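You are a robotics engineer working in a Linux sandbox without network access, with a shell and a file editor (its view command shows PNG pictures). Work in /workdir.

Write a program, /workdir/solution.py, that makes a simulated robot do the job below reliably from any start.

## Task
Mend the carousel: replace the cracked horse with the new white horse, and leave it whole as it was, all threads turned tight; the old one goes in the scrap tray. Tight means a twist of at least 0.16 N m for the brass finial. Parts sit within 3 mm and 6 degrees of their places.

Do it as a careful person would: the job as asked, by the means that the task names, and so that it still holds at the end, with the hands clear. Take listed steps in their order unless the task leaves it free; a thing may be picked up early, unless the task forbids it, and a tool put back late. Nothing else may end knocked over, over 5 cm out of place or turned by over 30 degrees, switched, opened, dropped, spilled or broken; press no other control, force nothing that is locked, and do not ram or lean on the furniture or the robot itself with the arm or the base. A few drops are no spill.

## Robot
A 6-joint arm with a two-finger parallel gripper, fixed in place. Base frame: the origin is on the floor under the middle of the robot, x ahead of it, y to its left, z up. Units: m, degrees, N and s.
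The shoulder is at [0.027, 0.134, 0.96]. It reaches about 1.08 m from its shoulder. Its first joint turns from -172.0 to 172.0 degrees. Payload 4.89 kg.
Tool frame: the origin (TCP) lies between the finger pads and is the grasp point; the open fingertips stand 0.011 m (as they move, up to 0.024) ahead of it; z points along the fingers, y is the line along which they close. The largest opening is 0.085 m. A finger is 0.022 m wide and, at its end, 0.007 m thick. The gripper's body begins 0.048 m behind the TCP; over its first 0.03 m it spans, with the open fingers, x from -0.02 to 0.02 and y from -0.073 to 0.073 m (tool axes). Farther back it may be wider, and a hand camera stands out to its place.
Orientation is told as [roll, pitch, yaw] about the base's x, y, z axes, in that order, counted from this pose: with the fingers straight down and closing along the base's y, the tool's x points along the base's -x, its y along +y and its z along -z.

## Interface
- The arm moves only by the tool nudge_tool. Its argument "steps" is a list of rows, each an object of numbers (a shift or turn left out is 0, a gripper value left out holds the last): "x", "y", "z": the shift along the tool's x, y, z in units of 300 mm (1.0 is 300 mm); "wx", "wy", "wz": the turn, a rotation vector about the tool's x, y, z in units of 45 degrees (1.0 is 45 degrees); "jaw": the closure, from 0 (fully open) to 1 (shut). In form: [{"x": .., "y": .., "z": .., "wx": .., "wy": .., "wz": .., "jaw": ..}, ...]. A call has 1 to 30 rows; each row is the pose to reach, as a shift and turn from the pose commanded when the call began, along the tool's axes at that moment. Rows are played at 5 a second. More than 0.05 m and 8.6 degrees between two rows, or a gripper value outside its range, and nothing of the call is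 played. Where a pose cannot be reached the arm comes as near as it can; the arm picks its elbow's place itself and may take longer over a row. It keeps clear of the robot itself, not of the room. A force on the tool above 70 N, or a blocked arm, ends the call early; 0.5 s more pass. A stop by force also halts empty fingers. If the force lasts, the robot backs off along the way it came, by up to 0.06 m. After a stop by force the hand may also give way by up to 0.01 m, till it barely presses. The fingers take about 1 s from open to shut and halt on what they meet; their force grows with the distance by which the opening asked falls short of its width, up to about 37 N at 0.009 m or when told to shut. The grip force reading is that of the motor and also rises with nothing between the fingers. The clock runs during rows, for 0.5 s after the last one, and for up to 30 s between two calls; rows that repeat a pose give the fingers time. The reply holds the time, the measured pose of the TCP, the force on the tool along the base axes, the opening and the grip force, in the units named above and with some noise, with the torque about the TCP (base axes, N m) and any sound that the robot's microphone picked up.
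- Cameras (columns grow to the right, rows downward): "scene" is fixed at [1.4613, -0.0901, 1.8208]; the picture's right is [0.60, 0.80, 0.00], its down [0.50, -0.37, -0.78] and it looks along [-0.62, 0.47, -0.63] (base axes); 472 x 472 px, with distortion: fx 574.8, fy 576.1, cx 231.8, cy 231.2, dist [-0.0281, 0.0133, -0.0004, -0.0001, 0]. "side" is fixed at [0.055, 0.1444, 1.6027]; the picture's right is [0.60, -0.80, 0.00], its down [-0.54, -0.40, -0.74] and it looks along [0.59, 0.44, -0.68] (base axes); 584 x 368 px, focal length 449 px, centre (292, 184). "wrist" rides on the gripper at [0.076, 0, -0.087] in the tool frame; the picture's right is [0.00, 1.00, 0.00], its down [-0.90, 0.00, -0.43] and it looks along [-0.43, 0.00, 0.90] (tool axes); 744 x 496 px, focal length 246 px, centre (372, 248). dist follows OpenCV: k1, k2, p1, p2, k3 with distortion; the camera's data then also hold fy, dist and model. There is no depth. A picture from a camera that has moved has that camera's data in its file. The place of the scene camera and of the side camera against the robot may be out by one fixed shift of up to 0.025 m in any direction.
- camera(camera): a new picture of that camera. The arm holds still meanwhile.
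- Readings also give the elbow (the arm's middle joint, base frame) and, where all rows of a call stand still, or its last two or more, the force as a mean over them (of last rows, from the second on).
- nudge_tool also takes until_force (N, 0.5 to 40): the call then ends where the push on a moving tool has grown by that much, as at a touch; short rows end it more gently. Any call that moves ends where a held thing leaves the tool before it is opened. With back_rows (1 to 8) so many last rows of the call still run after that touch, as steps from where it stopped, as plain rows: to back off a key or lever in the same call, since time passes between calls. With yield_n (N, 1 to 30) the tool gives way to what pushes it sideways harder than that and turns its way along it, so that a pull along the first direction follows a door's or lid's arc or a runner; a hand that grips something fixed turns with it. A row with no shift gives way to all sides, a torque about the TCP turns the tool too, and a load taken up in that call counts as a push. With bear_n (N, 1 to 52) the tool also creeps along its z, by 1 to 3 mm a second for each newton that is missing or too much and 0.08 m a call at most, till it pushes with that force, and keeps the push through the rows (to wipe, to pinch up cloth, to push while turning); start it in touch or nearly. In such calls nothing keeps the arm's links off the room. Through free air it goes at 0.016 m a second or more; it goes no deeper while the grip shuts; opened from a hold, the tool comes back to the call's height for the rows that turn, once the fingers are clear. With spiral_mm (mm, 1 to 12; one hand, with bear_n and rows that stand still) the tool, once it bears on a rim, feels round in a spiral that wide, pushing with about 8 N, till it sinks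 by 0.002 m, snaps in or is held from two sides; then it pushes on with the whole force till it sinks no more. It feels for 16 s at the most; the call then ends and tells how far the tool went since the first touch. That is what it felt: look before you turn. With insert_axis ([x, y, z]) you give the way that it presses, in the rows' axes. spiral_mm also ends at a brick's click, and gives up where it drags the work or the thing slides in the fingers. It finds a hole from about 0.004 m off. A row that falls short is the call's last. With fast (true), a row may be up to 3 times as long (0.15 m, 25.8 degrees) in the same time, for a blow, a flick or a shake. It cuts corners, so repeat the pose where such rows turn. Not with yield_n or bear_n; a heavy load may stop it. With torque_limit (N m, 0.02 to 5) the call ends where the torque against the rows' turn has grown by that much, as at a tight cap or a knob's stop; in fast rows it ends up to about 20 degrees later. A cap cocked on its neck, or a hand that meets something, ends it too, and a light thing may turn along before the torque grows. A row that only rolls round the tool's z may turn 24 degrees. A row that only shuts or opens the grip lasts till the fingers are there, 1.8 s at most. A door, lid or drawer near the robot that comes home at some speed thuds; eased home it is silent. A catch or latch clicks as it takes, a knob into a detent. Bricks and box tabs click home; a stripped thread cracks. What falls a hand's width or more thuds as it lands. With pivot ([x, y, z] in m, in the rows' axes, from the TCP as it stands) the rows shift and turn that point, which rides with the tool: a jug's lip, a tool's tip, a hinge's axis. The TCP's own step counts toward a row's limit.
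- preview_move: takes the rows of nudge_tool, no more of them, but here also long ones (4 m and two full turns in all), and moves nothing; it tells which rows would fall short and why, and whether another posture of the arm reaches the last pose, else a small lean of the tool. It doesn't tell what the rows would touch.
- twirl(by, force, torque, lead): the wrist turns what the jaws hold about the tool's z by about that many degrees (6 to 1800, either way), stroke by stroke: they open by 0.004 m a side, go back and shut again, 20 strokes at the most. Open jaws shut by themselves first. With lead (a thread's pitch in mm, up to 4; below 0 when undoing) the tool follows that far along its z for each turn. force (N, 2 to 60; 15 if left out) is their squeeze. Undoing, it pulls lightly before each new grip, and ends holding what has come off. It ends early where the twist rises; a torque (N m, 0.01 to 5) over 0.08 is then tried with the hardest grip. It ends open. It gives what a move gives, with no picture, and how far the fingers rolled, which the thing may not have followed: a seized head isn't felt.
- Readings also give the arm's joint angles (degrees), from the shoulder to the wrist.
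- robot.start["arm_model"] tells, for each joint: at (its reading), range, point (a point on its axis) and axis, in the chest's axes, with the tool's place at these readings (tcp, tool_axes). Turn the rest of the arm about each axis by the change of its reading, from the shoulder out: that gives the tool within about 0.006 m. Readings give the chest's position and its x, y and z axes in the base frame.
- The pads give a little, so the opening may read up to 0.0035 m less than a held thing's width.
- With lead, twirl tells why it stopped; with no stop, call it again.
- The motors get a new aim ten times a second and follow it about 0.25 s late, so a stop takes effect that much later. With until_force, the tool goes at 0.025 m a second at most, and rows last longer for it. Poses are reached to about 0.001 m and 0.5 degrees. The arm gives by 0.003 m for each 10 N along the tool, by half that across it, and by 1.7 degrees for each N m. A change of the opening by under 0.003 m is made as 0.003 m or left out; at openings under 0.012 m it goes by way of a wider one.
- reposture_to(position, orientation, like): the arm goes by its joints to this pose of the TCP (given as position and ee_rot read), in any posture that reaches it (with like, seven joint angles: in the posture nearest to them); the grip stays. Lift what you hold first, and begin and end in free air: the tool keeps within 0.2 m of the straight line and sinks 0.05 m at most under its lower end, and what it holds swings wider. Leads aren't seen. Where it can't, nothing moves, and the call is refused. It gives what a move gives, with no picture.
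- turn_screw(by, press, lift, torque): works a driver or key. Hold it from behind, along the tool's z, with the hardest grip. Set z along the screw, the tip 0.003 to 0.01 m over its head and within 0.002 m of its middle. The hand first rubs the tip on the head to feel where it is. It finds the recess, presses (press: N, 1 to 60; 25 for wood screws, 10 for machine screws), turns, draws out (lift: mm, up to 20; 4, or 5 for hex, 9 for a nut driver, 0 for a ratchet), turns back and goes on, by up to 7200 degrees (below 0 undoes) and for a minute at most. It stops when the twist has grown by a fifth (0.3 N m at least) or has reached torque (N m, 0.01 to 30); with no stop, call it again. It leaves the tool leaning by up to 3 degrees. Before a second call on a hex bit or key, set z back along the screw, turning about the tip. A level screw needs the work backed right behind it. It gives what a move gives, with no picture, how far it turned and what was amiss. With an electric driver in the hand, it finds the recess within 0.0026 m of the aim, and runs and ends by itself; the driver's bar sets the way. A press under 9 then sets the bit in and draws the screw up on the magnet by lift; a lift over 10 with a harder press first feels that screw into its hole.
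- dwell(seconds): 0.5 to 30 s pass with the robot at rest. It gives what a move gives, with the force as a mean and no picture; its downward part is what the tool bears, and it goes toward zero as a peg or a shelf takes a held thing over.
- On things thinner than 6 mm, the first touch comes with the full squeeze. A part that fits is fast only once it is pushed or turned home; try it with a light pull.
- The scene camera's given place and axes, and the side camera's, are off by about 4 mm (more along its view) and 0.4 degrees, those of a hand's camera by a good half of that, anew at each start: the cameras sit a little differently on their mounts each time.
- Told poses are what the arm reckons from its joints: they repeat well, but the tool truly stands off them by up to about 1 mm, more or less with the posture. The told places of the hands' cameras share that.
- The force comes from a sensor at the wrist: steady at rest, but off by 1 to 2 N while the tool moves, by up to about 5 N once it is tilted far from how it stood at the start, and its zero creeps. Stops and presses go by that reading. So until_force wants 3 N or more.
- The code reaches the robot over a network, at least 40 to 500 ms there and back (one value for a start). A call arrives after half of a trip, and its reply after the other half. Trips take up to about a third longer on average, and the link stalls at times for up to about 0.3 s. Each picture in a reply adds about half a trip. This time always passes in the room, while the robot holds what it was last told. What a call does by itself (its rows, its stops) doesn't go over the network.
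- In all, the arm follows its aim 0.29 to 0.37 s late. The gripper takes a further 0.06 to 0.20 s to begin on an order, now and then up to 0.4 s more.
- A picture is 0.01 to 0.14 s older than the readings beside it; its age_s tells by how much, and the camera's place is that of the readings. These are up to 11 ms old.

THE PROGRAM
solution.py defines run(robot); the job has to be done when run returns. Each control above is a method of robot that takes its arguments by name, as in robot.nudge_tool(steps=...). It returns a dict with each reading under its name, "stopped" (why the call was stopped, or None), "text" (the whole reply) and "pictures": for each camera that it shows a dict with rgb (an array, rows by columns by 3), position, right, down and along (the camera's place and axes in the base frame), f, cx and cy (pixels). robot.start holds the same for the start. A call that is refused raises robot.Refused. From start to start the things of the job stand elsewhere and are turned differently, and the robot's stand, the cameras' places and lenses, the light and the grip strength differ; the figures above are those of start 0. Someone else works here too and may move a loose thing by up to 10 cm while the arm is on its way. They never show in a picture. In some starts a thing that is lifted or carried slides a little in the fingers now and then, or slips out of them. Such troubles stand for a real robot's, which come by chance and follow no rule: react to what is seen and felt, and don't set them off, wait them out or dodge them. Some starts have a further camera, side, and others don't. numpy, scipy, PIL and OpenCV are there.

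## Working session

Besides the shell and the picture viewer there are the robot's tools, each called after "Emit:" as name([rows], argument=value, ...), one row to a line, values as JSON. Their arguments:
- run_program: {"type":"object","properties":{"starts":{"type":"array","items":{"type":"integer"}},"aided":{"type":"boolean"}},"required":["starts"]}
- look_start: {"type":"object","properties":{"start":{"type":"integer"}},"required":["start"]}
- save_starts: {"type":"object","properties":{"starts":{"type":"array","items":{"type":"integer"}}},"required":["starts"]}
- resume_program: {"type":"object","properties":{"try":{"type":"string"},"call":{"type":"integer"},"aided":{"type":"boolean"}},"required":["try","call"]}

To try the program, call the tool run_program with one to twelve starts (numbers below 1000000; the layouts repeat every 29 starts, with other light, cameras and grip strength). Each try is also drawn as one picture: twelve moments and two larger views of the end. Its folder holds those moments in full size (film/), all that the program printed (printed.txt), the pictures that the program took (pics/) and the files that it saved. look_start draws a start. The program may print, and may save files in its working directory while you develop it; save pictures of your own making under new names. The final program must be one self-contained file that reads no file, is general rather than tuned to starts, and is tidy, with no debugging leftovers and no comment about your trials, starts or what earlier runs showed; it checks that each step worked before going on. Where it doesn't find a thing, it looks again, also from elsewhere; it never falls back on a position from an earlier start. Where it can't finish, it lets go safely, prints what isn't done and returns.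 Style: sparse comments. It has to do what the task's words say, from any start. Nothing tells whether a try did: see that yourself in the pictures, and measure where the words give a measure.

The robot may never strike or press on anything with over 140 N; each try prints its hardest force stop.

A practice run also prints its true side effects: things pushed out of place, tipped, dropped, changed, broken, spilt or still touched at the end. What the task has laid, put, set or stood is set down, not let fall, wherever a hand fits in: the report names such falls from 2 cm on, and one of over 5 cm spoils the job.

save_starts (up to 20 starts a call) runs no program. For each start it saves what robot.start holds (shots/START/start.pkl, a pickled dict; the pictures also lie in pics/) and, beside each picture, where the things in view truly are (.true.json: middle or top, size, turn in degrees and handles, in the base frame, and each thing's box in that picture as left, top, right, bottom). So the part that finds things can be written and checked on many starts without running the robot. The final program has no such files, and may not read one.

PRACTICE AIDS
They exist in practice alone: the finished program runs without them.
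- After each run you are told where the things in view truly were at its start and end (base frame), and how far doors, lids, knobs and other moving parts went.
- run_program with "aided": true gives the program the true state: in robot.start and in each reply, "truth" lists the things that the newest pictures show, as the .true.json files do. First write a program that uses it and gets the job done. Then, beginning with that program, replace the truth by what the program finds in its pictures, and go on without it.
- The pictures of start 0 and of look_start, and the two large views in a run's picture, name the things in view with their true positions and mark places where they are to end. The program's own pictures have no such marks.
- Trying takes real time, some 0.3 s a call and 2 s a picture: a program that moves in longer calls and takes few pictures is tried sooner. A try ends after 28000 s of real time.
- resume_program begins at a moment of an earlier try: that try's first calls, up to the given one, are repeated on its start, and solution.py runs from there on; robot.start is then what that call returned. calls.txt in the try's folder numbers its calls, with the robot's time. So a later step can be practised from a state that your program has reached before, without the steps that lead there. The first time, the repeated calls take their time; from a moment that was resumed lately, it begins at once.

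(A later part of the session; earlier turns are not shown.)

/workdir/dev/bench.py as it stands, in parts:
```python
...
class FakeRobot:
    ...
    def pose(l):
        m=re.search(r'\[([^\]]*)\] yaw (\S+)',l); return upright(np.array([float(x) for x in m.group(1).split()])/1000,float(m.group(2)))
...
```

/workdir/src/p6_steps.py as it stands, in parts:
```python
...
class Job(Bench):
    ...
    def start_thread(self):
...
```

```bash
cd /workdir && cat > dev/st.sh <<'E'
#!/bin/bash
# story of a run: st.sh 021_start1 [from line]
grep -n -E "^Could not|^INJECT|^Traceback|Error|^LAY|^SIGHT|^PLAN|left the tool|leant|^Not done|mended|hardest|thud" runs/$1/printed.txt | awk -F: -v a=${2:-0} '$1>=a' | sed -E "s/ \| [0-9.]+ \[[^]]*\] lean [0-9]+ course -?[0-9]+//; s/ z \[[^]]*\]//; s/sup -1.00//; s/\['(v[0-9]+)'[^]]*\]/\1/; s/; the commanded pose.*//" | cut -c1-${W:-190}
E
chmod +x dev/st.sh; for s in 1 5 7 10 12; do echo == $s; dev/st.sh 021_start$s; done
```

```text
== 1
1:PLAN {'canopy': [14]}
87:LAY finial [395.3 527.6 800. ] yaw -0.0 lean 0.0  course 0
114:LAY canopy [335.3 737.6 800. ] yaw -8.1 lean 0.0  course 0
115:INJECT canopy row 6 of 17 remove_canopy.lay.carry.go [0.3744, 0.7013, 1.0196] 1
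116:  #94 180.2 remove_canopy.lay.carry.go [0.3743, 0.7013, 1.0195] [0.1, -14.9, 66.0] F[0.8, -0.24, 0.86] T0.05 w0.0000 g36 q6 -11 injected: the held thing left the tool 
117:Could not take the canopy off: injected: the held thing left the tool.
128:SIGHTINGS canopy v13 near [377. 708. 810.] 0.61 [284. 768. 825.] lean 178 course -39  TRUE [0.282, 0.769, 0.827] yaw 92.0 tilt 180
134:LAY canopy [346.6 739.6 852.8] yaw 167.1 lean 145.0  course -170
148:SIGHTINGS canopy v17 near [335. 738. 810.] 0.64 [331. 728. 829.] lean 146 course 173  TRUE [0.33, 0.728, 0.831] yaw -41.0 tilt 145
154:LAY canopy [343.5 727.8 847. ] yaw 91.9 lean 40.0  course 130
168:SIGHTINGS canopy v21 near [335. 738. 810.] 0.66 [337. 731. 829.] lean 145 course 152  TRUE [0.336, 0.731, 0.831] yaw -176.0 tilt 145
175:LAY canopy [345.2 743.4 852.8] yaw -88.7 lean 145.0  course -150
189:SIGHTINGS canopy v25 near [335. 737. 810.] 0.62 [333. 736. 829.] lean 145 course -151  TRUE [0.332, 0.735, 0.831] yaw -118.0 tilt 145
195:LAY canopy [339.7 725.6 846.9] yaw -1.7 lean 40.0  course 110
209:SIGHTINGS canopy v29 near [335. 738. 810.] 0.85 [321. 698. 846.] lean 15 course 76  TRUE [0.319, 0.698, 0.846] yaw -108.0 tilt 15
218:LAY canopy [335.3 737.6 800. ] yaw -144.4 lean 0.0  course -49
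232:SIGHTINGS canopy v33 near [335. 737. 810.] 0.87 [336. 737. 827.] lean 0 course -76  TRUE [0.335, 0.737, 0.827] yaw 126.0 tilt 0
251:LAY cracked horse [223.5 510.1 807.3] yaw -30.1 lean 80.0  course 60
265:SIGHTINGS cracked horse v41 near [253. 561. 810.] 0.76 [249. 555. 811.] lean 91 course 62  TRUE [0.249, 0.555, 0.811] yaw -28.0 tilt 90
335:SIGHTINGS finial v56 near [395. 528. 810.] 0.59 [395. 528. 815.] lean 2 course -126  TRUE [0.394, 0.528, 0.815] yaw -150.0 tilt 0
422:The carousel is mended.
== 5
1:PLAN {'canopy': [15]}
84:LAY finial [255.  723.8 800. ] yaw 0.0 lean 0.0  course 0
108:LAY canopy [375.  738.8 800. ] yaw -8.7 lean 0.0  course 0
109:INJECT canopy row 7 of 19 remove_canopy.lay.carry.go [0.3982, 0.6898, 1.0198] 0
110:  #88 164.3 remove_canopy.lay.carry.go [0.3982, 0.6897, 1.0198] [0.1, -14.9, 63.5] F[0.83, -0.28, -0.96] T0.02 w0.0000 g28 q6 -10 injected: the held thing left the tool 
111:Could not take the canopy off: injected: the held thing left the tool.
122:SIGHTINGS canopy v13 near [401. 695. 810.] 0.02 [254. 899. 875.] lean 86 course 154  TRUE [0.409, 0.634, 0.878] yaw 25.0 tilt 68
129:SIGHTINGS canopy v16 near [310. 736. 810.] 0.06 [407. 561. 922.] lean 75 course 31  TRUE [0.409, 0.634, 0.878] yaw 25.0 tilt 68
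137:SIGHTINGS canopy v19 near [350. 516. 810.] 0.09 [411. 619. 878.] lean 64 course 147  TRUE [0.409, 0.634, 0.878] yaw 25.0 tilt 68
144:SIGHTINGS canopy v22 near [630. 556. 810.] 0.10 [715. 642. 878.] lean 78 course 70  TRUE [0.409, 0.634, 0.878] yaw 25.0 tilt 68
151:SIGHTINGS canopy v25 near [570. 776. 810.]   TRUE [0.409, 0.634, 0.878] yaw 25.0 tilt 68
159:SIGHTINGS canopy v28 near [ 70. 716. 810.] 0.01 [288. 878. 872.] lean 52 course 45  TRUE [0.409, 0.634, 0.878] yaw 25.0 tilt 68
161:Could not take the canopy off: the arm fell short.
172:SIGHTINGS canopy v31 near [401. 695. 810.] 0.02 [249. 902. 879.] lean 74 course -179  TRUE [0.409, 0.634, 0.878] yaw 25.0 tilt 68
179:SIGHTINGS canopy v34 near [310. 736. 810.] 0.07 [368. 540. 878.] lean 140 course -169  TRUE [0.409, 0.634, 0.878] yaw 25.0 tilt 68
186:SIGHTINGS canopy v37 near [350. 516. 810.] 0.38 [409. 633. 877.] lean 68 course 144  TRUE [0.409, 0.634, 0.878] yaw 25.0 tilt 68
193:SIGHTINGS canopy v40 near [415. 629. 810.] 0.61 [409. 633. 877.] lean 67 course 144  TRUE [0.409, 0.634, 0.878] yaw 25.0 tilt 68
202:LAY canopy [379.4 726.7 846.9] yaw -157.0 lean 40.0  course 110
216:SIGHTINGS canopy v44 near [376. 738. 810.] 0.65 [411. 750. 825.] lean 179 course -130  TRUE [0.411, 0.751, 0.827] yaw -43.0 tilt 180
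222:LAY canopy [365.1 744.5 852.8] yaw 82.6 lean 145.0  course -30
236:SIGHTINGS canopy v48 near [375. 739. 810.] 0.60 [380. 741. 829.] lean 145 course -19  TRUE [0.38, 0.743, 0.831] yaw 65.0 tilt 145
243:LAY canopy [386.3 736.8 852.5] yaw 160.8 lean 145.0  course 170
258:SIGHTINGS canopy v52 near [375. 739. 810.] 0.56 [370. 747. 829.] lean 145 course -169  TRUE [0.37, 0.748, 0.831] yaw -107.0 tilt 145
264:LAY canopy [379.4 726.7 846.9] yaw 76.4 lean 40.0  course 110
278:SIGHTINGS canopy v56 near [375. 739. 810.] 0.67 [364. 738. 826.] lean 179 course -93  TRUE [0.364, 0.739, 0.827] yaw 154.0 tilt 180
285:LAY canopy [365.1 744.5 852.6] yaw -114.3 lean 145.0  course -30
299:SIGHTINGS canopy v60 near [375. 739. 810.] 0.60 [382. 738. 830.] lean 144 course -39  TRUE [0.381, 0.74, 0.831] yaw -140.0 tilt 144
307:LAY canopy [361.4 730.9 857.9] yaw -91.9 lean 52.0  course 30
315:Could not take the canopy off: the canopy does not stand up.
325:SIGHTINGS canopy v64 near [375. 739. 810.] 0.60 [340. 697. 827.] lean 0 course 36  TRUE [0.34, 0.698, 0.827] yaw -151.0 tilt 0
348:LAY cracked horse [243.6 476.  807.7] yaw -4.4 lean 80.0  course 86
362:SIGHTINGS cracked horse v73 near [248. 536. 810.] 0.78 [248. 526. 811.] lean 91 course 86  TRUE [0.249, 0.527, 0.811] yaw -4.0 tilt 90
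438:SIGHTINGS finial v88 near [255. 724. 810.] 0.67 [250. 726. 815.] lean 1 course -108  TRUE [0.25, 0.727, 0.815] yaw -147.0 tilt 0
519:The carousel is mended.
== 7
1:PLAN {'canopy': [9]}
83:LAY finial [405.5 759.  800. ] yaw 0.0 lean 0.0  course 0
107:LAY canopy [525.5 774.  800. ] yaw -11.1 lean 0.0  course 0
108:INJECT canopy row 1 of 19 remove_canopy.lay.carry.go [0.5689, 0.6423, 1.07] 0
109:  #87 162.5 remove_canopy.lay.carry.go [0.569, 0.6421, 1.0703] [-0.2, -14.9, 51.6] F[0.63, 0.05, -0.3] T0.03 w0.0000 g26 q6 -10 injected: the held thing left the tool 
110:Could not take the canopy off: injected: the held thing left the tool.
120:SIGHTINGS canopy v13 near [573. 647. 810.] 0.07 [638. 617. 900.] lean 27 course 120  TRUE [0.59, 0.6, 0.961] yaw 6.0 tilt 0
127:SIGHTINGS canopy v16 near [431. 786. 810.] 0.00 [384. 974. 878.] lean 78 course -18  TRUE [0.59, 0.6, 0.961] yaw 6.0 tilt 0
134:SIGHTINGS canopy v19 near [471. 566. 810.] 0.07 [551. 559. 919.] lean 81 course -101  TRUE [0.59, 0.6, 0.961] yaw 6.0 tilt 0
139:SIGHTINGS canopy v22 near [751. 606. 810.] 0.13 [847. 693. 879.] lean 74 course 47  TRUE [0.59, 0.6, 0.961] yaw 6.0 tilt 0
148:SIGHTINGS canopy v25 near [191. 766. 810.] 0.00 [159. 995. 875.] lean 92 course -152  TRUE [0.59, 0.6, 0.961] yaw 6.0 tilt 0
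155:SIGHTINGS canopy v28 near [191. 566. 810.] 0.00 [295. 373. 866.] lean 108 course 148  TRUE [0.59, 0.6, 0.961] yaw 6.0 tilt 0
158:Could not take the canopy off: the canopy is not found.
168:SIGHTINGS canopy v32 near [573. 647. 810.] 0.08 [642. 635. 873.] lean 158 course -125  TRUE [0.59, 0.6, 0.961] yaw 6.0 tilt 0
175:SIGHTINGS canopy v35 near [431. 786. 810.] 0.02 [614. 930. 869.] lean 101 course -44  TRUE [0.59, 0.6, 0.961] yaw 6.0 tilt 0
182:SIGHTINGS canopy v38 near [471. 566. 810.] 0.02 [337. 414. 876.] lean 86 course -26  TRUE [0.59, 0.6, 0.961] yaw 6.0 tilt 0
187:SIGHTINGS canopy v41 near [751. 606. 810.] 0.05 [602. 570. 901.] lean 114 course 4  TRUE [0.59, 0.6, 0.961] yaw 6.0 tilt 0
196:SIGHTINGS canopy v44 near [191. 766. 810.] 0.00 [169. 982. 877.] lean 86 course -155  TRUE [0.59, 0.6, 0.961] yaw 6.0 tilt 0
203:SIGHTINGS canopy v47 near [191. 566. 810.] 0.00 [295. 374. 865.] lean 107 course 149  TRUE [0.59, 0.6, 0.961] yaw 6.0 tilt 0
206:Could not take the canopy off: the canopy is not found.
216:SIGHTINGS canopy v51 near [573. 647. 810.] 0.07 [623. 622. 911.] lean 44 course 97  TRUE [0.59, 0.6, 0.961] yaw 6.0 tilt 0
223:SIGHTINGS canopy v54 near [431. 786. 810.] 0.02 [609. 929. 872.] lean 98 course -45  TRUE [0.59, 0.6, 0.961] yaw 6.0 tilt 0
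230:SIGHTINGS canopy v57 near [471. 566. 810.] 0.08 [580. 554. 912.] lean 96 course -113  TRUE [0.59, 0.6, 0.961] yaw 6.0 tilt 0
235:SIGHTINGS canopy v60 near [751. 606. 810.] 0.12 [851. 696. 878.] lean 72 course 58  TRUE [0.59, 0.6, 0.961] yaw 6.0 tilt 0
244:SIGHTINGS canopy v63 near [191. 766. 810.] 0.00 [169. 985. 876.] lean 86 course -157  TRUE [0.59, 0.6, 0.961] yaw 6.0 tilt 0
251:SIGHTINGS canopy v66 near [191. 566. 810.]   TRUE [0.59, 0.6, 0.961] yaw 6.0 tilt 0
254:Could not take the canopy off: the canopy is not found.
264:SIGHTINGS canopy v70 near [573. 647. 810.] 0.09 [642. 634. 873.] lean 158 course -125  TRUE [0.59, 0.6, 0.961] yaw 6.0 tilt 0
271:SIGHTINGS canopy v73 near [431. 786. 810.] 0.02 [609. 930. 869.] lean 103 course -44  TRUE [0.59, 0.6, 0.961] yaw 6.0 tilt 0
278:SIGHTINGS canopy v76 near [471. 566. 810.] 0.07 [584. 554. 912.] lean 96 course -111  TRUE [0.59, 0.6, 0.961] yaw 6.0 tilt 0
283:SIGHTINGS canopy v79 near [751. 606. 810.] 0.11 [844. 689. 879.] lean 73 course 53  TRUE [0.59, 0.6, 0.961] yaw 6.0 tilt 0
292:SIGHTINGS canopy v82 near [191. 766. 810.] 0.00 [169. 988. 876.] lean 84 course -155  TRUE [0.59, 0.6, 0.961] yaw 6.0 tilt 0
299:SIGHTINGS canopy v85 near [191. 566. 810.] 0.00 [302. 370. 860.] lean 115 course 143  TRUE [0.59, 0.6, 0.961] yaw 6.0 tilt 0
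302:Could not take the canopy off: the canopy is not found.
307:Not done: lay the cracked horse in the tray; take the canopy off; find the cracked horse; fit the new horse; put the canopy back; screw the finial tight.
== 10
1:PLAN {'canopy': [14]}
78:LAY finial [290.1 803.8 800. ] yaw -0.2 lean 0.0  course 0
102:LAY canopy [410.1 848.8 800. ] yaw -30.6 lean 0.0  course 0
103:INJECT canopy row 6 of 19 remove_canopy.lay.carry.go [0.4293, 0.781, 1.0185] 0
104:  #82 153.4 remove_canopy.lay.carry.go [0.4294, 0.7809, 1.0185] [-0.2, -15.0, 44.9] F[-0.83, -1.16, 0.36] T0.03 w0.0000 g30 q6 11 injected: the held thing left the tool 
105:Could not take the canopy off: injected: the held thing left the tool.
115:SIGHTINGS canopy v13 near [434. 785. 810.] 0.63 [392. 803. 829.] lean 144 course 78  TRUE [0.391, 0.803, 0.831] yaw -5.0 tilt 145
123:LAY canopy [788.8 625.7 852.6] yaw -118.0 lean 145.0  course -10
138:SIGHTINGS canopy v17 near [800. 624. 810.] 0.69 [804. 625. 830.] lean 145 course -12  TRUE [0.803, 0.625, 0.831] yaw -92.0 tilt 145
144:LAY canopy [394.6 846.  857.7] yaw 93.3 lean 52.0  course 10
159:SIGHTINGS canopy v21 near [411. 849. 810.] 0.87 [382. 852. 827.] lean 0 course -81  TRUE [0.382, 0.852, 0.827] yaw -104.0 tilt 0
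183:LAY cracked horse [233.4 575.6 807.4] yaw 0.2 lean 80.0  course 90
197:SIGHTINGS cracked horse v30 near [233. 634. 810.] 0.79 [234. 625. 811.] lean 90 course 91  TRUE [0.235, 0.625, 0.811] yaw 1.0 tilt 90
309:SIGHTINGS finial v52 near [291. 805. 810.] 0.80 [291. 804. 815.] lean 6 course -98  TRUE [0.291, 0.805, 0.815] yaw -138.0 tilt 0
327:  #255 480.2 screw_on.start_thread.regrip.jaws [0.4739, 0.674, 1.0246] [-0.2, 2.6, 74.0] F[-0.18, -0.9, 0.43] T0.00 w0.0337 g0 q6 -25  ['heard: thud']
328:  #256 482.3 screw_on.start_thread.regrip.roll [0.4741, 0.6741, 1.0247] [2.0, -1.7, -151.9] F[-0.1, -0.4, 0.0] T0.00 w0.0340 g0 q6 -159  ['heard: thud, thud, thud']
331:Could not screw the finial tight: the finial is not in the fingers.
347:SIGHTINGS finial v58 near [475. 674. 810.] 0.27 [428. 654. 855.] lean 154 course -177  TRUE [0.141, 0.554, 0.013] yaw -128.0 tilt 90
354:SIGHTINGS finial v61 near [432. 655. 810.] 0.30 [424. 655. 857.] lean 49 course -161  TRUE [0.141, 0.554, 0.013] yaw -128.0 tilt 90
361:SIGHTINGS finial v64 near [315. 839. 810.] 0.09 [422. 664. 853.] lean 82 course 131  TRUE [0.141, 0.554, 0.013] yaw -128.0 tilt 90
368:SIGHTINGS finial v67 near [355. 619. 810.] 0.29 [482. 622. 853.] lean 147 course -33  TRUE [0.141, 0.554, 0.013] yaw -128.0 tilt 90
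375:SIGHTINGS finial v70 near [478. 625. 810.] 0.19 [428. 650. 853.] lean 167 course -166  TRUE [0.141, 0.554, 0.013] yaw -128.0 tilt 90
382:SIGHTINGS finial v73 near [635. 659. 810.] 0.13 [499. 623. 855.] lean 62 course -42  TRUE [0.141, 0.554, 0.013] yaw -128.0 tilt 90
389:SIGHTINGS finial v77 near [ 75. 819. 810.]   TRUE [0.141, 0.554, 0.013] yaw -128.0 tilt 90
396:SIGHTINGS finial v79 near [ 75. 619. 810.] 0.00 [445. 603. 859.] lean 44 course 165  TRUE [0.141, 0.554, 0.013] yaw -128.0 tilt 90
403:SIGHTINGS finial v82 near [875. 619. 810.]   TRUE [0.141, 0.554, 0.013] yaw -128.0 tilt 90
404:Could not screw the finial tight: the finial is not found.
420:SIGHTINGS finial v86 near [475. 674. 810.] 0.25 [428. 655. 854.] lean 155 course -176  TRUE [0.141, 0.554, 0.013] yaw -128.0 tilt 90
427:SIGHTINGS finial v89 near [432. 655. 810.] 0.25 [424. 654. 858.] lean 50 course -153  TRUE [0.141, 0.554, 0.013] yaw -128.0 tilt 90
434:SIGHTINGS finial v92 near [315. 839. 810.] 0.06 [421. 663. 850.] lean 94 course 146  TRUE [0.141, 0.554, 0.013] yaw -128.0 tilt 90
441:SIGHTINGS finial v95 near [355. 619. 810.] 0.35 [482. 622. 853.] lean 147 course -32  TRUE [0.141, 0.554, 0.013] yaw -128.0 tilt 90
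448:SIGHTINGS finial v98 near [478. 625. 810.] 0.16 [428. 650. 852.] lean 166 course -162  TRUE [0.141, 0.554, 0.013] yaw -128.0 tilt 90
455:SIGHTINGS finial v101 near [635. 659. 810.] 0.14 [497. 627. 854.] lean 163 course 42  TRUE [0.141, 0.554, 0.013] yaw -128.0 tilt 90
462:SIGHTINGS finial v105 near [ 75. 819. 810.]   TRUE [0.141, 0.554, 0.013] yaw -128.0 tilt 90
469:SIGHTINGS finial v107 near [ 75. 619. 810.] 0.00 [453. 607. 860.] lean 70 course 172  TRUE [0.141, 0.554, 0.013] yaw -128.0 tilt 90
476:SIGHTINGS finial v110 near [875. 619. 810.]   TRUE [0.141, 0.554, 0.013] yaw -128.0 tilt 90
477:Could not screw the finial tight: the finial is not found.
493:SIGHTINGS finial v114 near [475. 674. 810.] 0.29 [428. 655. 853.] lean 151 course 169  TRUE [0.141, 0.554, 0.013] yaw -128.0 tilt 90
500:SIGHTINGS finial v117 near [432. 654. 810.] 0.27 [424. 655. 858.] lean 47 course -157  TRUE [0.141, 0.554, 0.013] yaw -128.0 tilt 90
507:SIGHTINGS finial v120 near [315. 839. 810.] 0.10 [422. 664. 853.] lean 79 course 130  TRUE [0.141, 0.554, 0.013] yaw -128.0 tilt 90
514:SIGHTINGS finial v123 near [355. 619. 810.] 0.30 [482. 622. 853.] lean 147 course -31  TRUE [0.141, 0.554, 0.013] yaw -128.0 tilt 90
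521:SIGHTINGS finial v126 near [477. 625. 810.] 0.21 [497. 629. 852.] lean 149 course -70  TRUE [0.141, 0.554, 0.013] yaw -128.0 tilt 90
528:SIGHTINGS finial v129 near [496. 634. 810.] 0.24 [489. 626. 852.] lean 149 course -93  TRUE [0.141, 0.554, 0.013] yaw -128.0 tilt 90
535:SIGHTINGS finial v132 near [635. 659. 810.] 0.13 [499. 623. 855.] lean 63 course -40  TRUE [0.141, 0.554, 0.013] yaw -128.0 tilt 90
542:SIGHTINGS finial v136 near [ 75. 819. 810.]   TRUE [0.141, 0.554, 0.013] yaw -128.0 tilt 90
549:SIGHTINGS finial v138 near [ 75. 619. 810.] 0.00 [447. 604. 859.] lean 52 course 166  TRUE [0.141, 0.554, 0.013] yaw -128.0 tilt 90
556:SIGHTINGS finial v141 near [875. 619. 810.]   TRUE [0.141, 0.554, 0.013] yaw -128.0 tilt 90
557:Could not screw the finial tight: the finial is not found.
573:SIGHTINGS finial v145 near [475. 674. 810.] 0.27 [491. 625. 853.] lean 147 course -118  TRUE [0.141, 0.554, 0.013] yaw -128.0 tilt 90
580:SIGHTINGS finial v148 near [494. 630. 810.] 0.26 [491. 624. 853.] lean 157 course -117  TRUE [0.141, 0.554, 0.013] yaw -128.0 tilt 90
587:SIGHTINGS finial v151 near [316. 839. 810.] 0.06 [421. 663. 851.] lean 94 course 141  TRUE [0.141, 0.554, 0.013] yaw -128.0 tilt 90
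594:SIGHTINGS finial v154 near [356. 619. 810.] 0.35 [482. 622. 853.] lean 146 course -32  TRUE [0.141, 0.554, 0.013] yaw -128.0 tilt 90
601:SIGHTINGS finial v157 near [478. 625. 810.] 0.18 [428. 650. 852.] lean 166 course -162  TRUE [0.141, 0.554, 0.013] yaw -128.0 tilt 90
608:SIGHTINGS finial v160 near [636. 659. 810.] 0.13 [498. 623. 855.] lean 62 course -41  TRUE [0.141, 0.554, 0.013] yaw -128.0 tilt 90
615:SIGHTINGS finial v164 near [ 76. 819. 810.]   TRUE [0.141, 0.554, 0.013] yaw -128.0 tilt 90
622:SIGHTINGS finial v166 near [ 76. 619. 810.] 0.00 [455. 607. 859.] lean 70 course 172  TRUE [0.141, 0.554, 0.013] yaw -128.0 tilt 90
629:SIGHTINGS finial v169 near [876. 619. 810.]   TRUE [0.141, 0.554, 0.013] yaw -128.0 tilt 90
630:Could not screw the finial tight: the finial is not found.
635:Not done: screw the finial tight.
== 12
1:PLAN {'canopy': [20]}
77:LAY finial [395. 533. 800.] yaw -0.3 lean 0.0  course 0
104:LAY canopy [320. 743. 800.] yaw -3.7 lean 0.0  course 0
105:INJECT canopy row 12 of 18 remove_canopy.lay.carry.go [0.3326, 0.7291, 0.9173] 1
106:  #84 167.8 remove_canopy.lay.carry.go [0.3323, 0.7293, 0.9174] [0.0, -15.1, 69.5] F[0.24, 0.25, 0.91] T0.03 w0.0000 g25 q6 -10 injected: the held thing left the tool 
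107:Could not take the canopy off: injected: the held thing left the tool.
118:SIGHTINGS canopy v13 near [334. 734. 810.] 0.96 [347. 727. 827.] lean 0 course -140  TRUE [0.347, 0.727, 0.827] yaw 23.0 tilt 0
138:LAY cracked horse [227.9 512.6 807.1] yaw -27.6 lean 80.0  course 62
152:SIGHTINGS cracked horse v21 near [255. 565. 810.] 0.82 [251. 558. 811.] lean 90 course 62  TRUE [0.252, 0.558, 0.811] yaw -27.0 tilt 90
200:  #153 303.6 close_canopy.take_canopy.go [0.3444, 0.7202, 0.8856] [0.0, -14.8, 68.5] F[0.2, 0.0, 0.0] T0.00 w0.0000 g10 q6 -10 stopped in row 4: the held thing left the tool 
201:Could not put the canopy back: stopped in row 4: the held thing left the tool
214:SIGHTINGS canopy v34 near [349. 724. 810.] 0.96 [349. 724. 827.] lean 0 course -114  TRUE [0.349, 0.725, 0.827] yaw 24.0 tilt 0
249:SIGHTINGS finial v42 near [396. 534. 810.] 0.74 [396. 533. 815.] lean 2 course -141  TRUE [0.396, 0.534, 0.815] yaw -146.0 tilt 0
265:  #204 415.6 screw_on.start_thread.regrip.jaws [0.4746, 0.6422, 1.0247] [0.6, 0.9, 57.8] F[0.51, -0.27, 1.13] T0.02 w0.0344 g0 q6 -11  ['heard: thud']
266:  #205 418.0 screw_on.start_thread.regrip.roll [0.4749, 0.642, 1.0247] [0.1, -1.0, -152.9] F[0.3, -0.5, 0.6] T0.01 w0.0344 g0 q6 -160  ['heard: thud, thud']
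271:Could not screw the finial tight: the finial is not in the fingers.
287:SIGHTINGS finial v48 near [475. 643. 810.] 0.21 [485. 593. 851.] lean 149 course -118  TRUE [1.946, 0.834, 0.013] yaw -107.0 tilt 90
294:SIGHTINGS finial v51 near [487. 597. 810.] 0.24 [426. 626. 853.] lean 164 course -154  TRUE [1.946, 0.834, 0.013] yaw -107.0 tilt 90
301:SIGHTINGS finial v54 near [428. 627. 810.] 0.26 [423. 632. 854.] lean 151 course 144  TRUE [1.946, 0.834, 0.013] yaw -107.0 tilt 90
308:SIGHTINGS finial v57 near [315. 738. 810.] 0.11 [448. 690. 855.] lean 77 course -150  TRUE [1.946, 0.834, 0.013] yaw -107.0 tilt 90
315:SIGHTINGS finial v60 near [355. 518. 810.] 0.25 [421. 619. 856.] lean 79 course -102  TRUE [1.946, 0.834, 0.013] yaw -107.0 tilt 90
322:SIGHTINGS finial v63 near [635. 558. 810.] 0.18 [493. 586. 855.] lean 73 course -58  TRUE [1.946, 0.834, 0.013] yaw -107.0 tilt 90
327:SIGHTINGS finial v66 near [575. 778. 810.] 0.16 [423. 637. 856.] lean 164 course 161  TRUE [1.946, 0.834, 0.013] yaw -107.0 tilt 90
334:SIGHTINGS finial v68 near [ 75. 718. 810.]   TRUE [1.946, 0.834, 0.013] yaw -107.0 tilt 90
341:SIGHTINGS finial v71 near [ 75. 518. 810.]   TRUE [1.946, 0.834, 0.013] yaw -107.0 tilt 90
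348:SIGHTINGS finial v74 near [875. 518. 810.]   TRUE [1.946, 0.834, 0.013] yaw -107.0 tilt 90
349:Could not screw the finial tight: the finial is not found.
365:SIGHTINGS finial v78 near [475. 643. 810.] 0.00 [828. 394. 817.] lean 79 course -117  TRUE [1.946, 0.834, 0.013] yaw -107.0 tilt 90
372:SIGHTINGS finial v81 near [315. 738. 810.] 0.14 [449. 691. 855.] lean 80 course -148  TRUE [1.946, 0.834, 0.013] yaw -107.0 tilt 90
379:SIGHTINGS finial v84 near [355. 518. 810.] 0.26 [423. 621. 853.] lean 86 course -104  TRUE [1.946, 0.834, 0.013] yaw -107.0 tilt 90
386:SIGHTINGS finial v87 near [425. 630. 810.] 0.21 [423. 632. 853.] lean 152 course 143  TRUE [1.946, 0.834, 0.013] yaw -107.0 tilt 90
393:SIGHTINGS finial v90 near [635. 558. 810.] 0.24 [493. 586. 854.] lean 74 course -55  TRUE [1.946, 0.834, 0.013] yaw -107.0 tilt 90
400:SIGHTINGS finial v93 near [488. 594. 810.] 0.22 [482. 592. 853.] lean 154 course -92  TRUE [1.946, 0.834, 0.013] yaw -107.0 tilt 90
405:SIGHTINGS finial v96 near [575. 778. 810.] 0.16 [423. 637. 856.] lean 165 course 158  TRUE [1.946, 0.834, 0.013] yaw -107.0 tilt 90
412:SIGHTINGS finial v98 near [ 75. 718. 810.]   TRUE [1.946, 0.834, 0.013] yaw -107.0 tilt 90
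419:SIGHTINGS finial v101 near [ 75. 518. 810.]   TRUE [1.946, 0.834, 0.013] yaw -107.0 tilt 90
426:SIGHTINGS finial v104 near [875. 518. 810.]   TRUE [1.946, 0.834, 0.013] yaw -107.0 tilt 90
427:Could not screw the finial tight: the finial is not found.
443:SIGHTINGS finial v108 near [475. 643. 810.] 0.08 [815. 394. 810.] lean 100 course -8  TRUE [1.946, 0.834, 0.013] yaw -107.0 tilt 90
450:SIGHTINGS finial v111 near [315. 738. 810.] 0.14 [450. 691. 854.] lean 77 course -151  TRUE [1.946, 0.834, 0.013] yaw -107.0 tilt 90
457:SIGHTINGS finial v114 near [355. 518. 810.] 0.25 [422. 621. 853.] lean 86 course -103  TRUE [1.946, 0.834, 0.013] yaw -107.0 tilt 90
464:SIGHTINGS finial v117 near [425. 630. 810.] 0.23 [417. 632. 854.] lean 74 course -177  TRUE [1.946, 0.834, 0.013] yaw -107.0 tilt 90
471:SIGHTINGS finial v120 near [635. 558. 810.] 0.18 [493. 586. 854.] lean 73 course -58  TRUE [1.946, 0.834, 0.013] yaw -107.0 tilt 90
476:SIGHTINGS finial v123 near [575. 778. 810.] 0.13 [457. 691. 859.] lean 55 course 144  TRUE [1.946, 0.834, 0.013] yaw -107.0 tilt 90
483:SIGHTINGS finial v125 near [ 75. 718. 810.]   TRUE [1.946, 0.834, 0.013] yaw -107.0 tilt 90
490:SIGHTINGS finial v128 near [ 75. 518. 810.]   TRUE [1.946, 0.834, 0.013] yaw -107.0 tilt 90
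497:SIGHTINGS finial v131 near [875. 518. 810.]   TRUE [1.946, 0.834, 0.013] yaw -107.0 tilt 90
498:Could not screw the finial tight: the finial is not found.
514:SIGHTINGS finial v135 near [475. 643. 810.] 0.02 [874. 430. 819.] lean 64 course 52  TRUE [1.946, 0.834, 0.013] yaw -107.0 tilt 90
521:SIGHTINGS finial v138 near [315. 738. 810.] 0.13 [448. 690. 854.] lean 82 course -146  TRUE [1.946, 0.834, 0.013] yaw -107.0 tilt 90
528:SIGHTINGS finial v141 near [355. 518. 810.] 0.26 [423. 633. 849.] lean 129 course 84  TRUE [1.946, 0.834, 0.013] yaw -107.0 tilt 90
535:SIGHTINGS finial v144 near [423. 625. 810.] 0.20 [421. 633. 854.] lean 170 course 148  TRUE [1.946, 0.834, 0.013] yaw -107.0 tilt 90
542:SIGHTINGS finial v147 near [635. 558. 810.] 0.19 [493. 586. 854.] lean 74 course -56  TRUE [1.946, 0.834, 0.013] yaw -107.0 tilt 90
547:SIGHTINGS finial v150 near [575. 778. 810.] 0.17 [634. 715. 815.] lean 47 course 10  TRUE [1.946, 0.834, 0.013] yaw -107.0 tilt 90
554:SIGHTINGS finial v152 near [ 75. 718. 810.]   TRUE [1.946, 0.834, 0.013] yaw -107.0 tilt 90
561:SIGHTINGS finial v155 near [ 75. 518. 810.]   TRUE [1.946, 0.834, 0.013] yaw -107.0 tilt 90
568:SIGHTINGS finial v158 near [875. 518. 810.]   TRUE [1.946, 0.834, 0.013] yaw -107.0 tilt 90
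569:Could not screw the finial tight: the finial is not found.
574:Not done: screw the finial tight.
```

```bash
cd /workdir && sed -n 310,329p runs/021_start10/printed.txt | cut -c1-200; echo; sed -n 250,266p runs/021_start12/printed.txt | cut -c1-200
```

```text
  #241 460.2 screw_on.bring_finial.sight.travel.go [0.2907, 0.8051, 0.8558] [0.0, 0.2, 74.1] F[-0.6, -1.2, 0.4] T-0.01 w0.0452 g0 q6 -9  
LOOK v55 #242 460.2 screw_on.bring_finial.sight.look [0.2907, 0.8051, 0.8558] [0.0, 0.2, 74.1]
SPOT finial v55 [291.1 805.2 800.2] yaw 34.1 lean 0.0 sup 0.89  TRUE [0.291, 0.805, 0.815] yaw -138.0 tilt 0 z [0.8, 0.83]
  #243 461.5 screw_on.bring_finial.grip.settle.go [0.2907, 0.8051, 0.8464] [0.0, 0.2, 74.1] F[-0.5, -1.1, -0.2] T0.01 w0.0452 g0 q6 -9  
  #244 463.4 screw_on.bring_finial.grip.touch [0.2907, 0.805, 0.8263] [0.0, 0.2, 74.1] F[-0.4, -0.2, 0.5] T0.01 w0.0452 g0 q6 -9  
  #245 464.9 screw_on.bring_finial.grip.jaws [0.2907, 0.805, 0.8264] [0.0, 0.2, 74.1] F[-0.28, -0.26, 0.48] T0.01 w0.0252 g38 q6 -9  
  #246 466.4 screw_on.bring_finial.go [0.2905, 0.8051, 0.8376] [0.0, 0.2, 74.1] F[-0.2, -0.7, -0.5] T-0.02 w0.0252 g38 q6 -9  
  #247 471.2 screw_on.bring_finial.carry.go [0.4743, 0.6729, 1.0356] [0.0, 0.0, 74.1] F[-0.44, -0.72, -0.58] T0.00 w0.0248 g38 q6 -25  
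LOOK v56 #248 471.2 screw_on.bring_finial.look [0.4743, 0.6729, 1.0356] [0.0, 0.0, 74.1]
HAND finial [ 475.3  674.6 1005.2] yaw 34.1 lean 2.8 sup 0.59 moved [ 0.9  1.3 -4.2]  TRUE [0.474, 0.673, 1.024] yaw -148.0 tilt 0 z [1.009, 1.039]
SPOT canopy v56 [474.9 674.2 933.9] yaw -70.0 lean 0.0 sup 0.81  TRUE [0.474, 0.674, 0.961] yaw -100.0 tilt 0 z [0.934, 0.989]
  #249 472.5 screw_on.bring_finial.seat.settle.go [0.4744, 0.673, 1.0312] [0.3, 2.6, 74.1] F[-0.5, -0.4, -0.4] T0.00 w0.0248 g38 q6 -25  
  #250 473.6 screw_on.bring_finial.seat.settle.go [0.4744, 0.673, 1.0314] [0.3, 2.6, 74.1] F[-0.1, -0.7, -0.7] T0.00 w0.0248 g38 q6 -25  
  #251 474.8 screw_on.bring_finial.seat.settle.go [0.4744, 0.673, 1.0313] [0.3, 2.6, 74.1] F[-0.5, -0.4, -0.5] T0.01 w0.0248 g38 q6 -25  
  #252 475.9 screw_on.bring_finial.seat.feel [0.4744, 0.673, 1.0313] [0.3, 2.6, 74.1] F[-0.53, -0.37, -0.44] T0.00 w0.0248 g38 q6 -25  
  #253 477.8 screw_on.bring_finial.seat.touch [0.4739, 0.674, 1.0246] [-0.2, 2.6, 74.0] F[0.1, -0.6, 0.7] T0.00 w0.0248 g38 q6 -25 stopped in row 6: TOUCH 
  #254 478.9 screw_on.bring_finial.seat.feel [0.4739, 0.674, 1.0246] [-0.2, 2.6, 74.0] F[-0.19, -0.85, 0.51] T-0.01 w0.0248 g38 q6 -25  
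  #255 480.2 screw_on.start_thread.regrip.jaws [0.4739, 0.674, 1.0246] [-0.2, 2.6, 74.0] F[-0.18, -0.9, 0.43] T0.00 w0.0337 g0 q6 -25  ['heard: thud']
  #256 482.3 screw_on.start_thread.regrip.roll [0.4741, 0.6741, 1.0247] [2.0, -1.7, -151.9] F[-0.1, -0.4, 0.0] T0.00 w0.0340 g0 q6 -159  ['heard: thud, thud, thud']
  #257 483.4 screw_on.start_thread.regrip.settle.go [0.4749, 0.6742, 1.0213] [0.0, -0.2, -152.0] F[0.0, -1.1, -0.3] T-0.01 w0.0337 g0 q6 -159  

  #192 397.0 screw_on.bring_finial.sight.travel.go [0.3962, 0.5337, 0.856] [0.0, 0.0, 57.8] F[0.3, -0.3, 0.9] T0.02 w0.0456 g0 q6 -12  
LOOK v45 #193 397.0 screw_on.bring_finial.sight.look [0.3962, 0.5337, 0.856] [0.0, 0.0, 57.8]
SPOT finial v45 [395.8 533.8 800.3] yaw 106.3 lean 0.0 sup 0.84  TRUE [0.396, 0.534, 0.815] yaw -146.0 tilt 0 z [0.8, 0.83]
  #194 398.6 screw_on.bring_finial.grip.settle.go [0.3956, 0.5341, 0.8461] [0.0, 0.0, 57.8] F[0.6, -0.7, 1.0] T0.03 w0.0456 g0 q6 -12  
  #195 400.5 screw_on.bring_finial.grip.touch [0.3956, 0.534, 0.8262] [0.0, 0.0, 57.8] F[0.3, -0.5, 1.0] T0.03 w0.0456 g0 q6 -12  
  #196 401.9 screw_on.bring_finial.grip.jaws [0.3956, 0.534, 0.8264] [0.0, 0.0, 57.8] F[0.47, -0.52, 1.06] T0.03 w0.0252 g30 q6 -12  
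  #197 403.6 screw_on.bring_finial.go [0.3954, 0.534, 0.8382] [0.0, 0.0, 57.8] F[-0.2, -0.5, -0.1] T0.01 w0.0252 g31 q6 -12  
  #198 408.1 screw_on.bring_finial.carry.go [0.4754, 0.6429, 1.0354] [0.0, 0.0, 57.8] F[-0.12, -0.54, -0.14] T0.02 w0.0252 g30 q6 -11  
LOOK v46 #199 408.1 screw_on.bring_finial.look [0.4754, 0.6429, 1.0354] [0.0, 0.0, 57.8]
HAND finial [ 475.9  644.  1005.1] yaw 106.4 lean 0.8 sup 0.56 moved [ 0.6  1.1 -4.1]  TRUE [0.475, 0.643, 1.024] yaw -145.0 tilt 0 z [1.009, 1.039]
SPOT canopy v46 [474.9 643.1 933.7] yaw 42.3 lean 0.0 sup 0.78  TRUE [0.475, 0.643, 0.961] yaw 12.0 tilt 0 z [0.934, 0.989]
  #200 409.7 screw_on.bring_finial.seat.settle.go [0.4747, 0.6421, 1.0312] [0.6, 0.4, 57.8] F[0.1, -0.7, 0.6] T0.01 w0.0252 g31 q6 -11  
  #201 410.9 screw_on.bring_finial.seat.feel [0.4747, 0.6421, 1.0312] [0.6, 0.4, 57.8] F[0.2, -0.37, 0.45] T0.02 w0.0252 g30 q6 -11  
  #202 412.9 screw_on.bring_finial.seat.touch [0.4746, 0.6421, 1.0247] [0.6, 0.4, 57.8] F[0.7, -0.1, 1.6] T0.03 w0.0252 g31 q6 -11 stopped in row 6: TOUCH 
  #203 414.1 screw_on.bring_finial.seat.feel [0.4746, 0.6421, 1.0247] [0.6, 0.4, 57.8] F[0.67, -0.34, 1.35] T0.03 w0.0252 g31 q6 -11  
  #204 415.6 screw_on.start_thread.regrip.jaws [0.4746, 0.6422, 1.0247] [0.6, 0.9, 57.8] F[0.51, -0.27, 1.13] T0.02 w0.0344 g0 q6 -11  ['heard: thud']
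  #205 418.0 screw_on.start_thread.regrip.roll [0.4749, 0.642, 1.0247] [0.1, -1.0, -152.9] F[0.3, -0.5, 0.6] T0.01 w0.0344 g0 q6 -160  ['heard: thud, thud']
```

```bash
cd /workdir && for d in runs/01[6-9]_* runs/02*; do n=$(grep -c "start_thread.roll" $d/printed.txt); [ $n -gt 0 ] && echo -n "$n "; done; echo; grep -h "^HAND finial" runs/01[6-9]_*/printed.txt runs/02*/printed.txt | grep -v "moved \[0. 0. 0.\]" | cut -c1-170 | tail -30; grep -h "^HAND finial" runs/01[6-9]_*/printed.txt runs/02*/printed.txt | wc -l; sed -n '/bring_finial.seat.settle/,/screw_on.regrip.roll/p' runs/020_start9/printed.txt | cut -c1-160 | head -24
```

```text
1 1 1 1 1 1 1 1 1 1 1 1 1 1 1 1 1 1 1 1 1 2 1 1 1 1 
HAND finial [491.3 574.  816.1] yaw 54.5 lean 1.9 sup 0.85 moved [-1.1 -1.1 -9.3]  TRUE [0.493, 0.575, 0.828] yaw -3.0 tilt 1 z [0.812, 0.843]
HAND finial [ 512.6  636.1 1003.2] yaw -124.4 lean 1.0 sup 0.54 moved [-1.3 -0.2 -4.6]  TRUE [0.514, 0.636, 1.023] yaw -179.0 tilt 1 z [1.007, 1.038]
HAND finial [ 468.7  578.5 1003.7] yaw -124.0 lean 3.0 sup 0.53 moved [-0.7 -0.4 -2.9]  TRUE [0.469, 0.58, 1.022] yaw -150.0 tilt 0 z [1.007, 1.037]
HAND finial [ 451.   726.8 1002.4] yaw 0.0 lean 1.9 sup 0.55 moved [ 1.3  0.3 -3.7]  TRUE [0.449, 0.727, 1.021] yaw -167.0 tilt 0 z [1.006, 1.036]
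HAND finial [ 622.4  593.5 1004.3] yaw -0.0 lean 5.1 sup 0.51 moved [ 0.4  0.7 -2.8]  TRUE [0.622, 0.593, 1.022] yaw 170.0 tilt 0 z [1.007, 1.037]
HAND finial [445.4 756.7 831.4] yaw -10.3 lean 75.5 sup 0.82 moved [ 0.7 -0.2 -5.8]  TRUE [0.459, 0.755, 0.839] yaw -103.0 tilt 80 z [0.821, 0.857]
HAND finial [ 524.1  711.7 1006.7] yaw -37.2 lean 0.2 sup 0.49 moved [ 0.4  1.2 -3.4]  TRUE [0.522, 0.71, 1.025] yaw -140.0 tilt 0 z [1.01, 1.04]
HAND finial [ 521.7  710.6 1007.4] yaw 157.6 lean 1.6 sup 0.56 moved [ 0.1  0.9 -3. ]  TRUE [0.52, 0.71, 1.025] yaw -25.0 tilt 0 z [1.01, 1.04]
HAND finial [ 560.2  640.  1016.5] yaw -0.0 lean 0.3 sup 0.68 moved [ -0.   -1.  -10.5]  TRUE [0.56, 0.641, 1.03] yaw -179.0 tilt 0 z [1.015, 1.045]
HAND finial [ 475.3  674.6 1005.2] yaw 34.1 lean 2.8 sup 0.59 moved [ 0.9  1.3 -4.2]  TRUE [0.474, 0.673, 1.024] yaw -148.0 tilt 0 z [1.009, 1.039]
HAND finial [ 475.9  644.  1005.1] yaw 106.4 lean 0.8 sup 0.56 moved [ 0.6  1.1 -4.1]  TRUE [0.475, 0.643, 1.024] yaw -145.0 tilt 0 z [1.009, 1.039]
HAND finial [349.1 813.4 820.4] yaw -62.7 lean 0.8 sup 0.71 moved [ -0.7  -0.7 -11.5]  TRUE [0.349, 0.813, 0.835] yaw -159.0 tilt 0 z [0.82, 0.85]
146
  #176 338.0 screw_on.bring_finial.seat.settle.go [0.5229, 0.7093, 1.0272] [0.3, 0.0, 73.8] F[0.1, 0.4, 0.7] T0.02 w0.0253 g35 q6 -26  
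  #177 339.1 screw_on.bring_finial.seat.feel [0.5228, 0.7094, 1.0272] [0.3, 0.0, 73.8] F[-0.04, 0.34, 0.57] T0.01 w0.0253 g35 q6 -26  
  #178 340.8 screw_on.bring_finial.seat.touch [0.5235, 0.7096, 1.0212] [0.3, 0.0, 73.8] F[0.4, -0.1, 1.2] T0.02 w0.0253 g34 q6 -26 stopped in row 6: TOUCH 
  #179 341.9 screw_on.bring_finial.seat.feel [0.5235, 0.7096, 1.0212] [0.2, 0.0, 73.8] F[2.01, -0.04, 1.12] T0.02 w0.0253 g35 q6 -26  
  #180 343.3 screw_on.start_thread.regrip.jaws [0.5222, 0.7096, 1.0213] [0.2, 0.0, 73.8] F[0.87, -0.14, 0.81] T0.01 w0.0344 g0 q6 -26  
  #181 345.5 screw_on.start_thread.regrip.roll [0.5223, 0.7096, 1.0216] [0.0, -0.3, -152.4] F[0.1, 0.2, 0.3] T0.02 w0.0344 g0 q6 -160  
  #182 346.9 screw_on.start_thread.regrip.jaws [0.5229, 0.7089, 1.0217] [0.1, -0.3, -152.4] F[0.59, -1.7, 0.4] T0.00 w0.0243 g35 q6 -160  
  #183 351.9 screw_on.start_thread.roll [0.5231, 0.7089, 1.021] [0.1, 0.1, -28.1] F[1.1, -3.3, 3.7] T0.04 w0.0243 g35 q6 76  
  #184 353.0 screw_on.start_thread.pull_test.feel [0.5231, 0.7089, 1.021] [0.2, 0.1, -28.1] F[1.15, -3.77, 3.46] T0.05 w0.0243 g35 q6 76  
  #185 354.1 screw_on.start_thread.pull_test [0.523, 0.7089, 1.021] [0.1, 0.1, -28.1] F[1.2, -3.8, 1.6] T0.03 w0.0243 g35 q6 76  
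  #186 355.2 screw_on.start_thread.pull_test.feel [0.523, 0.7089, 1.021] [0.1, 0.1, -28.1] F[1.17, -3.78, 1.71] T0.03 w0.0243 g35 q6 76  
  #187 356.4 screw_on.start_thread.pull_test [0.523, 0.7089, 1.021] [0.2, 0.1, -28.1] F[1.4, -3.5, 3.4] T0.03 w0.0243 g35 q6 76  
  #188 358.1 screw_on.regrip.jaws [0.523, 0.7089, 1.0211] [0.2, 0.1, -28.1] F[-0.05, -0.27, 0.49] T0.02 w0.0336 g0 q6 76  
  #189 361.0 screw_on.regrip.roll [0.5227, 0.71, 1.0189] [-0.1, -0.3, -152.6] F[-0.1, -0.2, 0.5] T0.01 w0.0336 g0 q6 -160  
```

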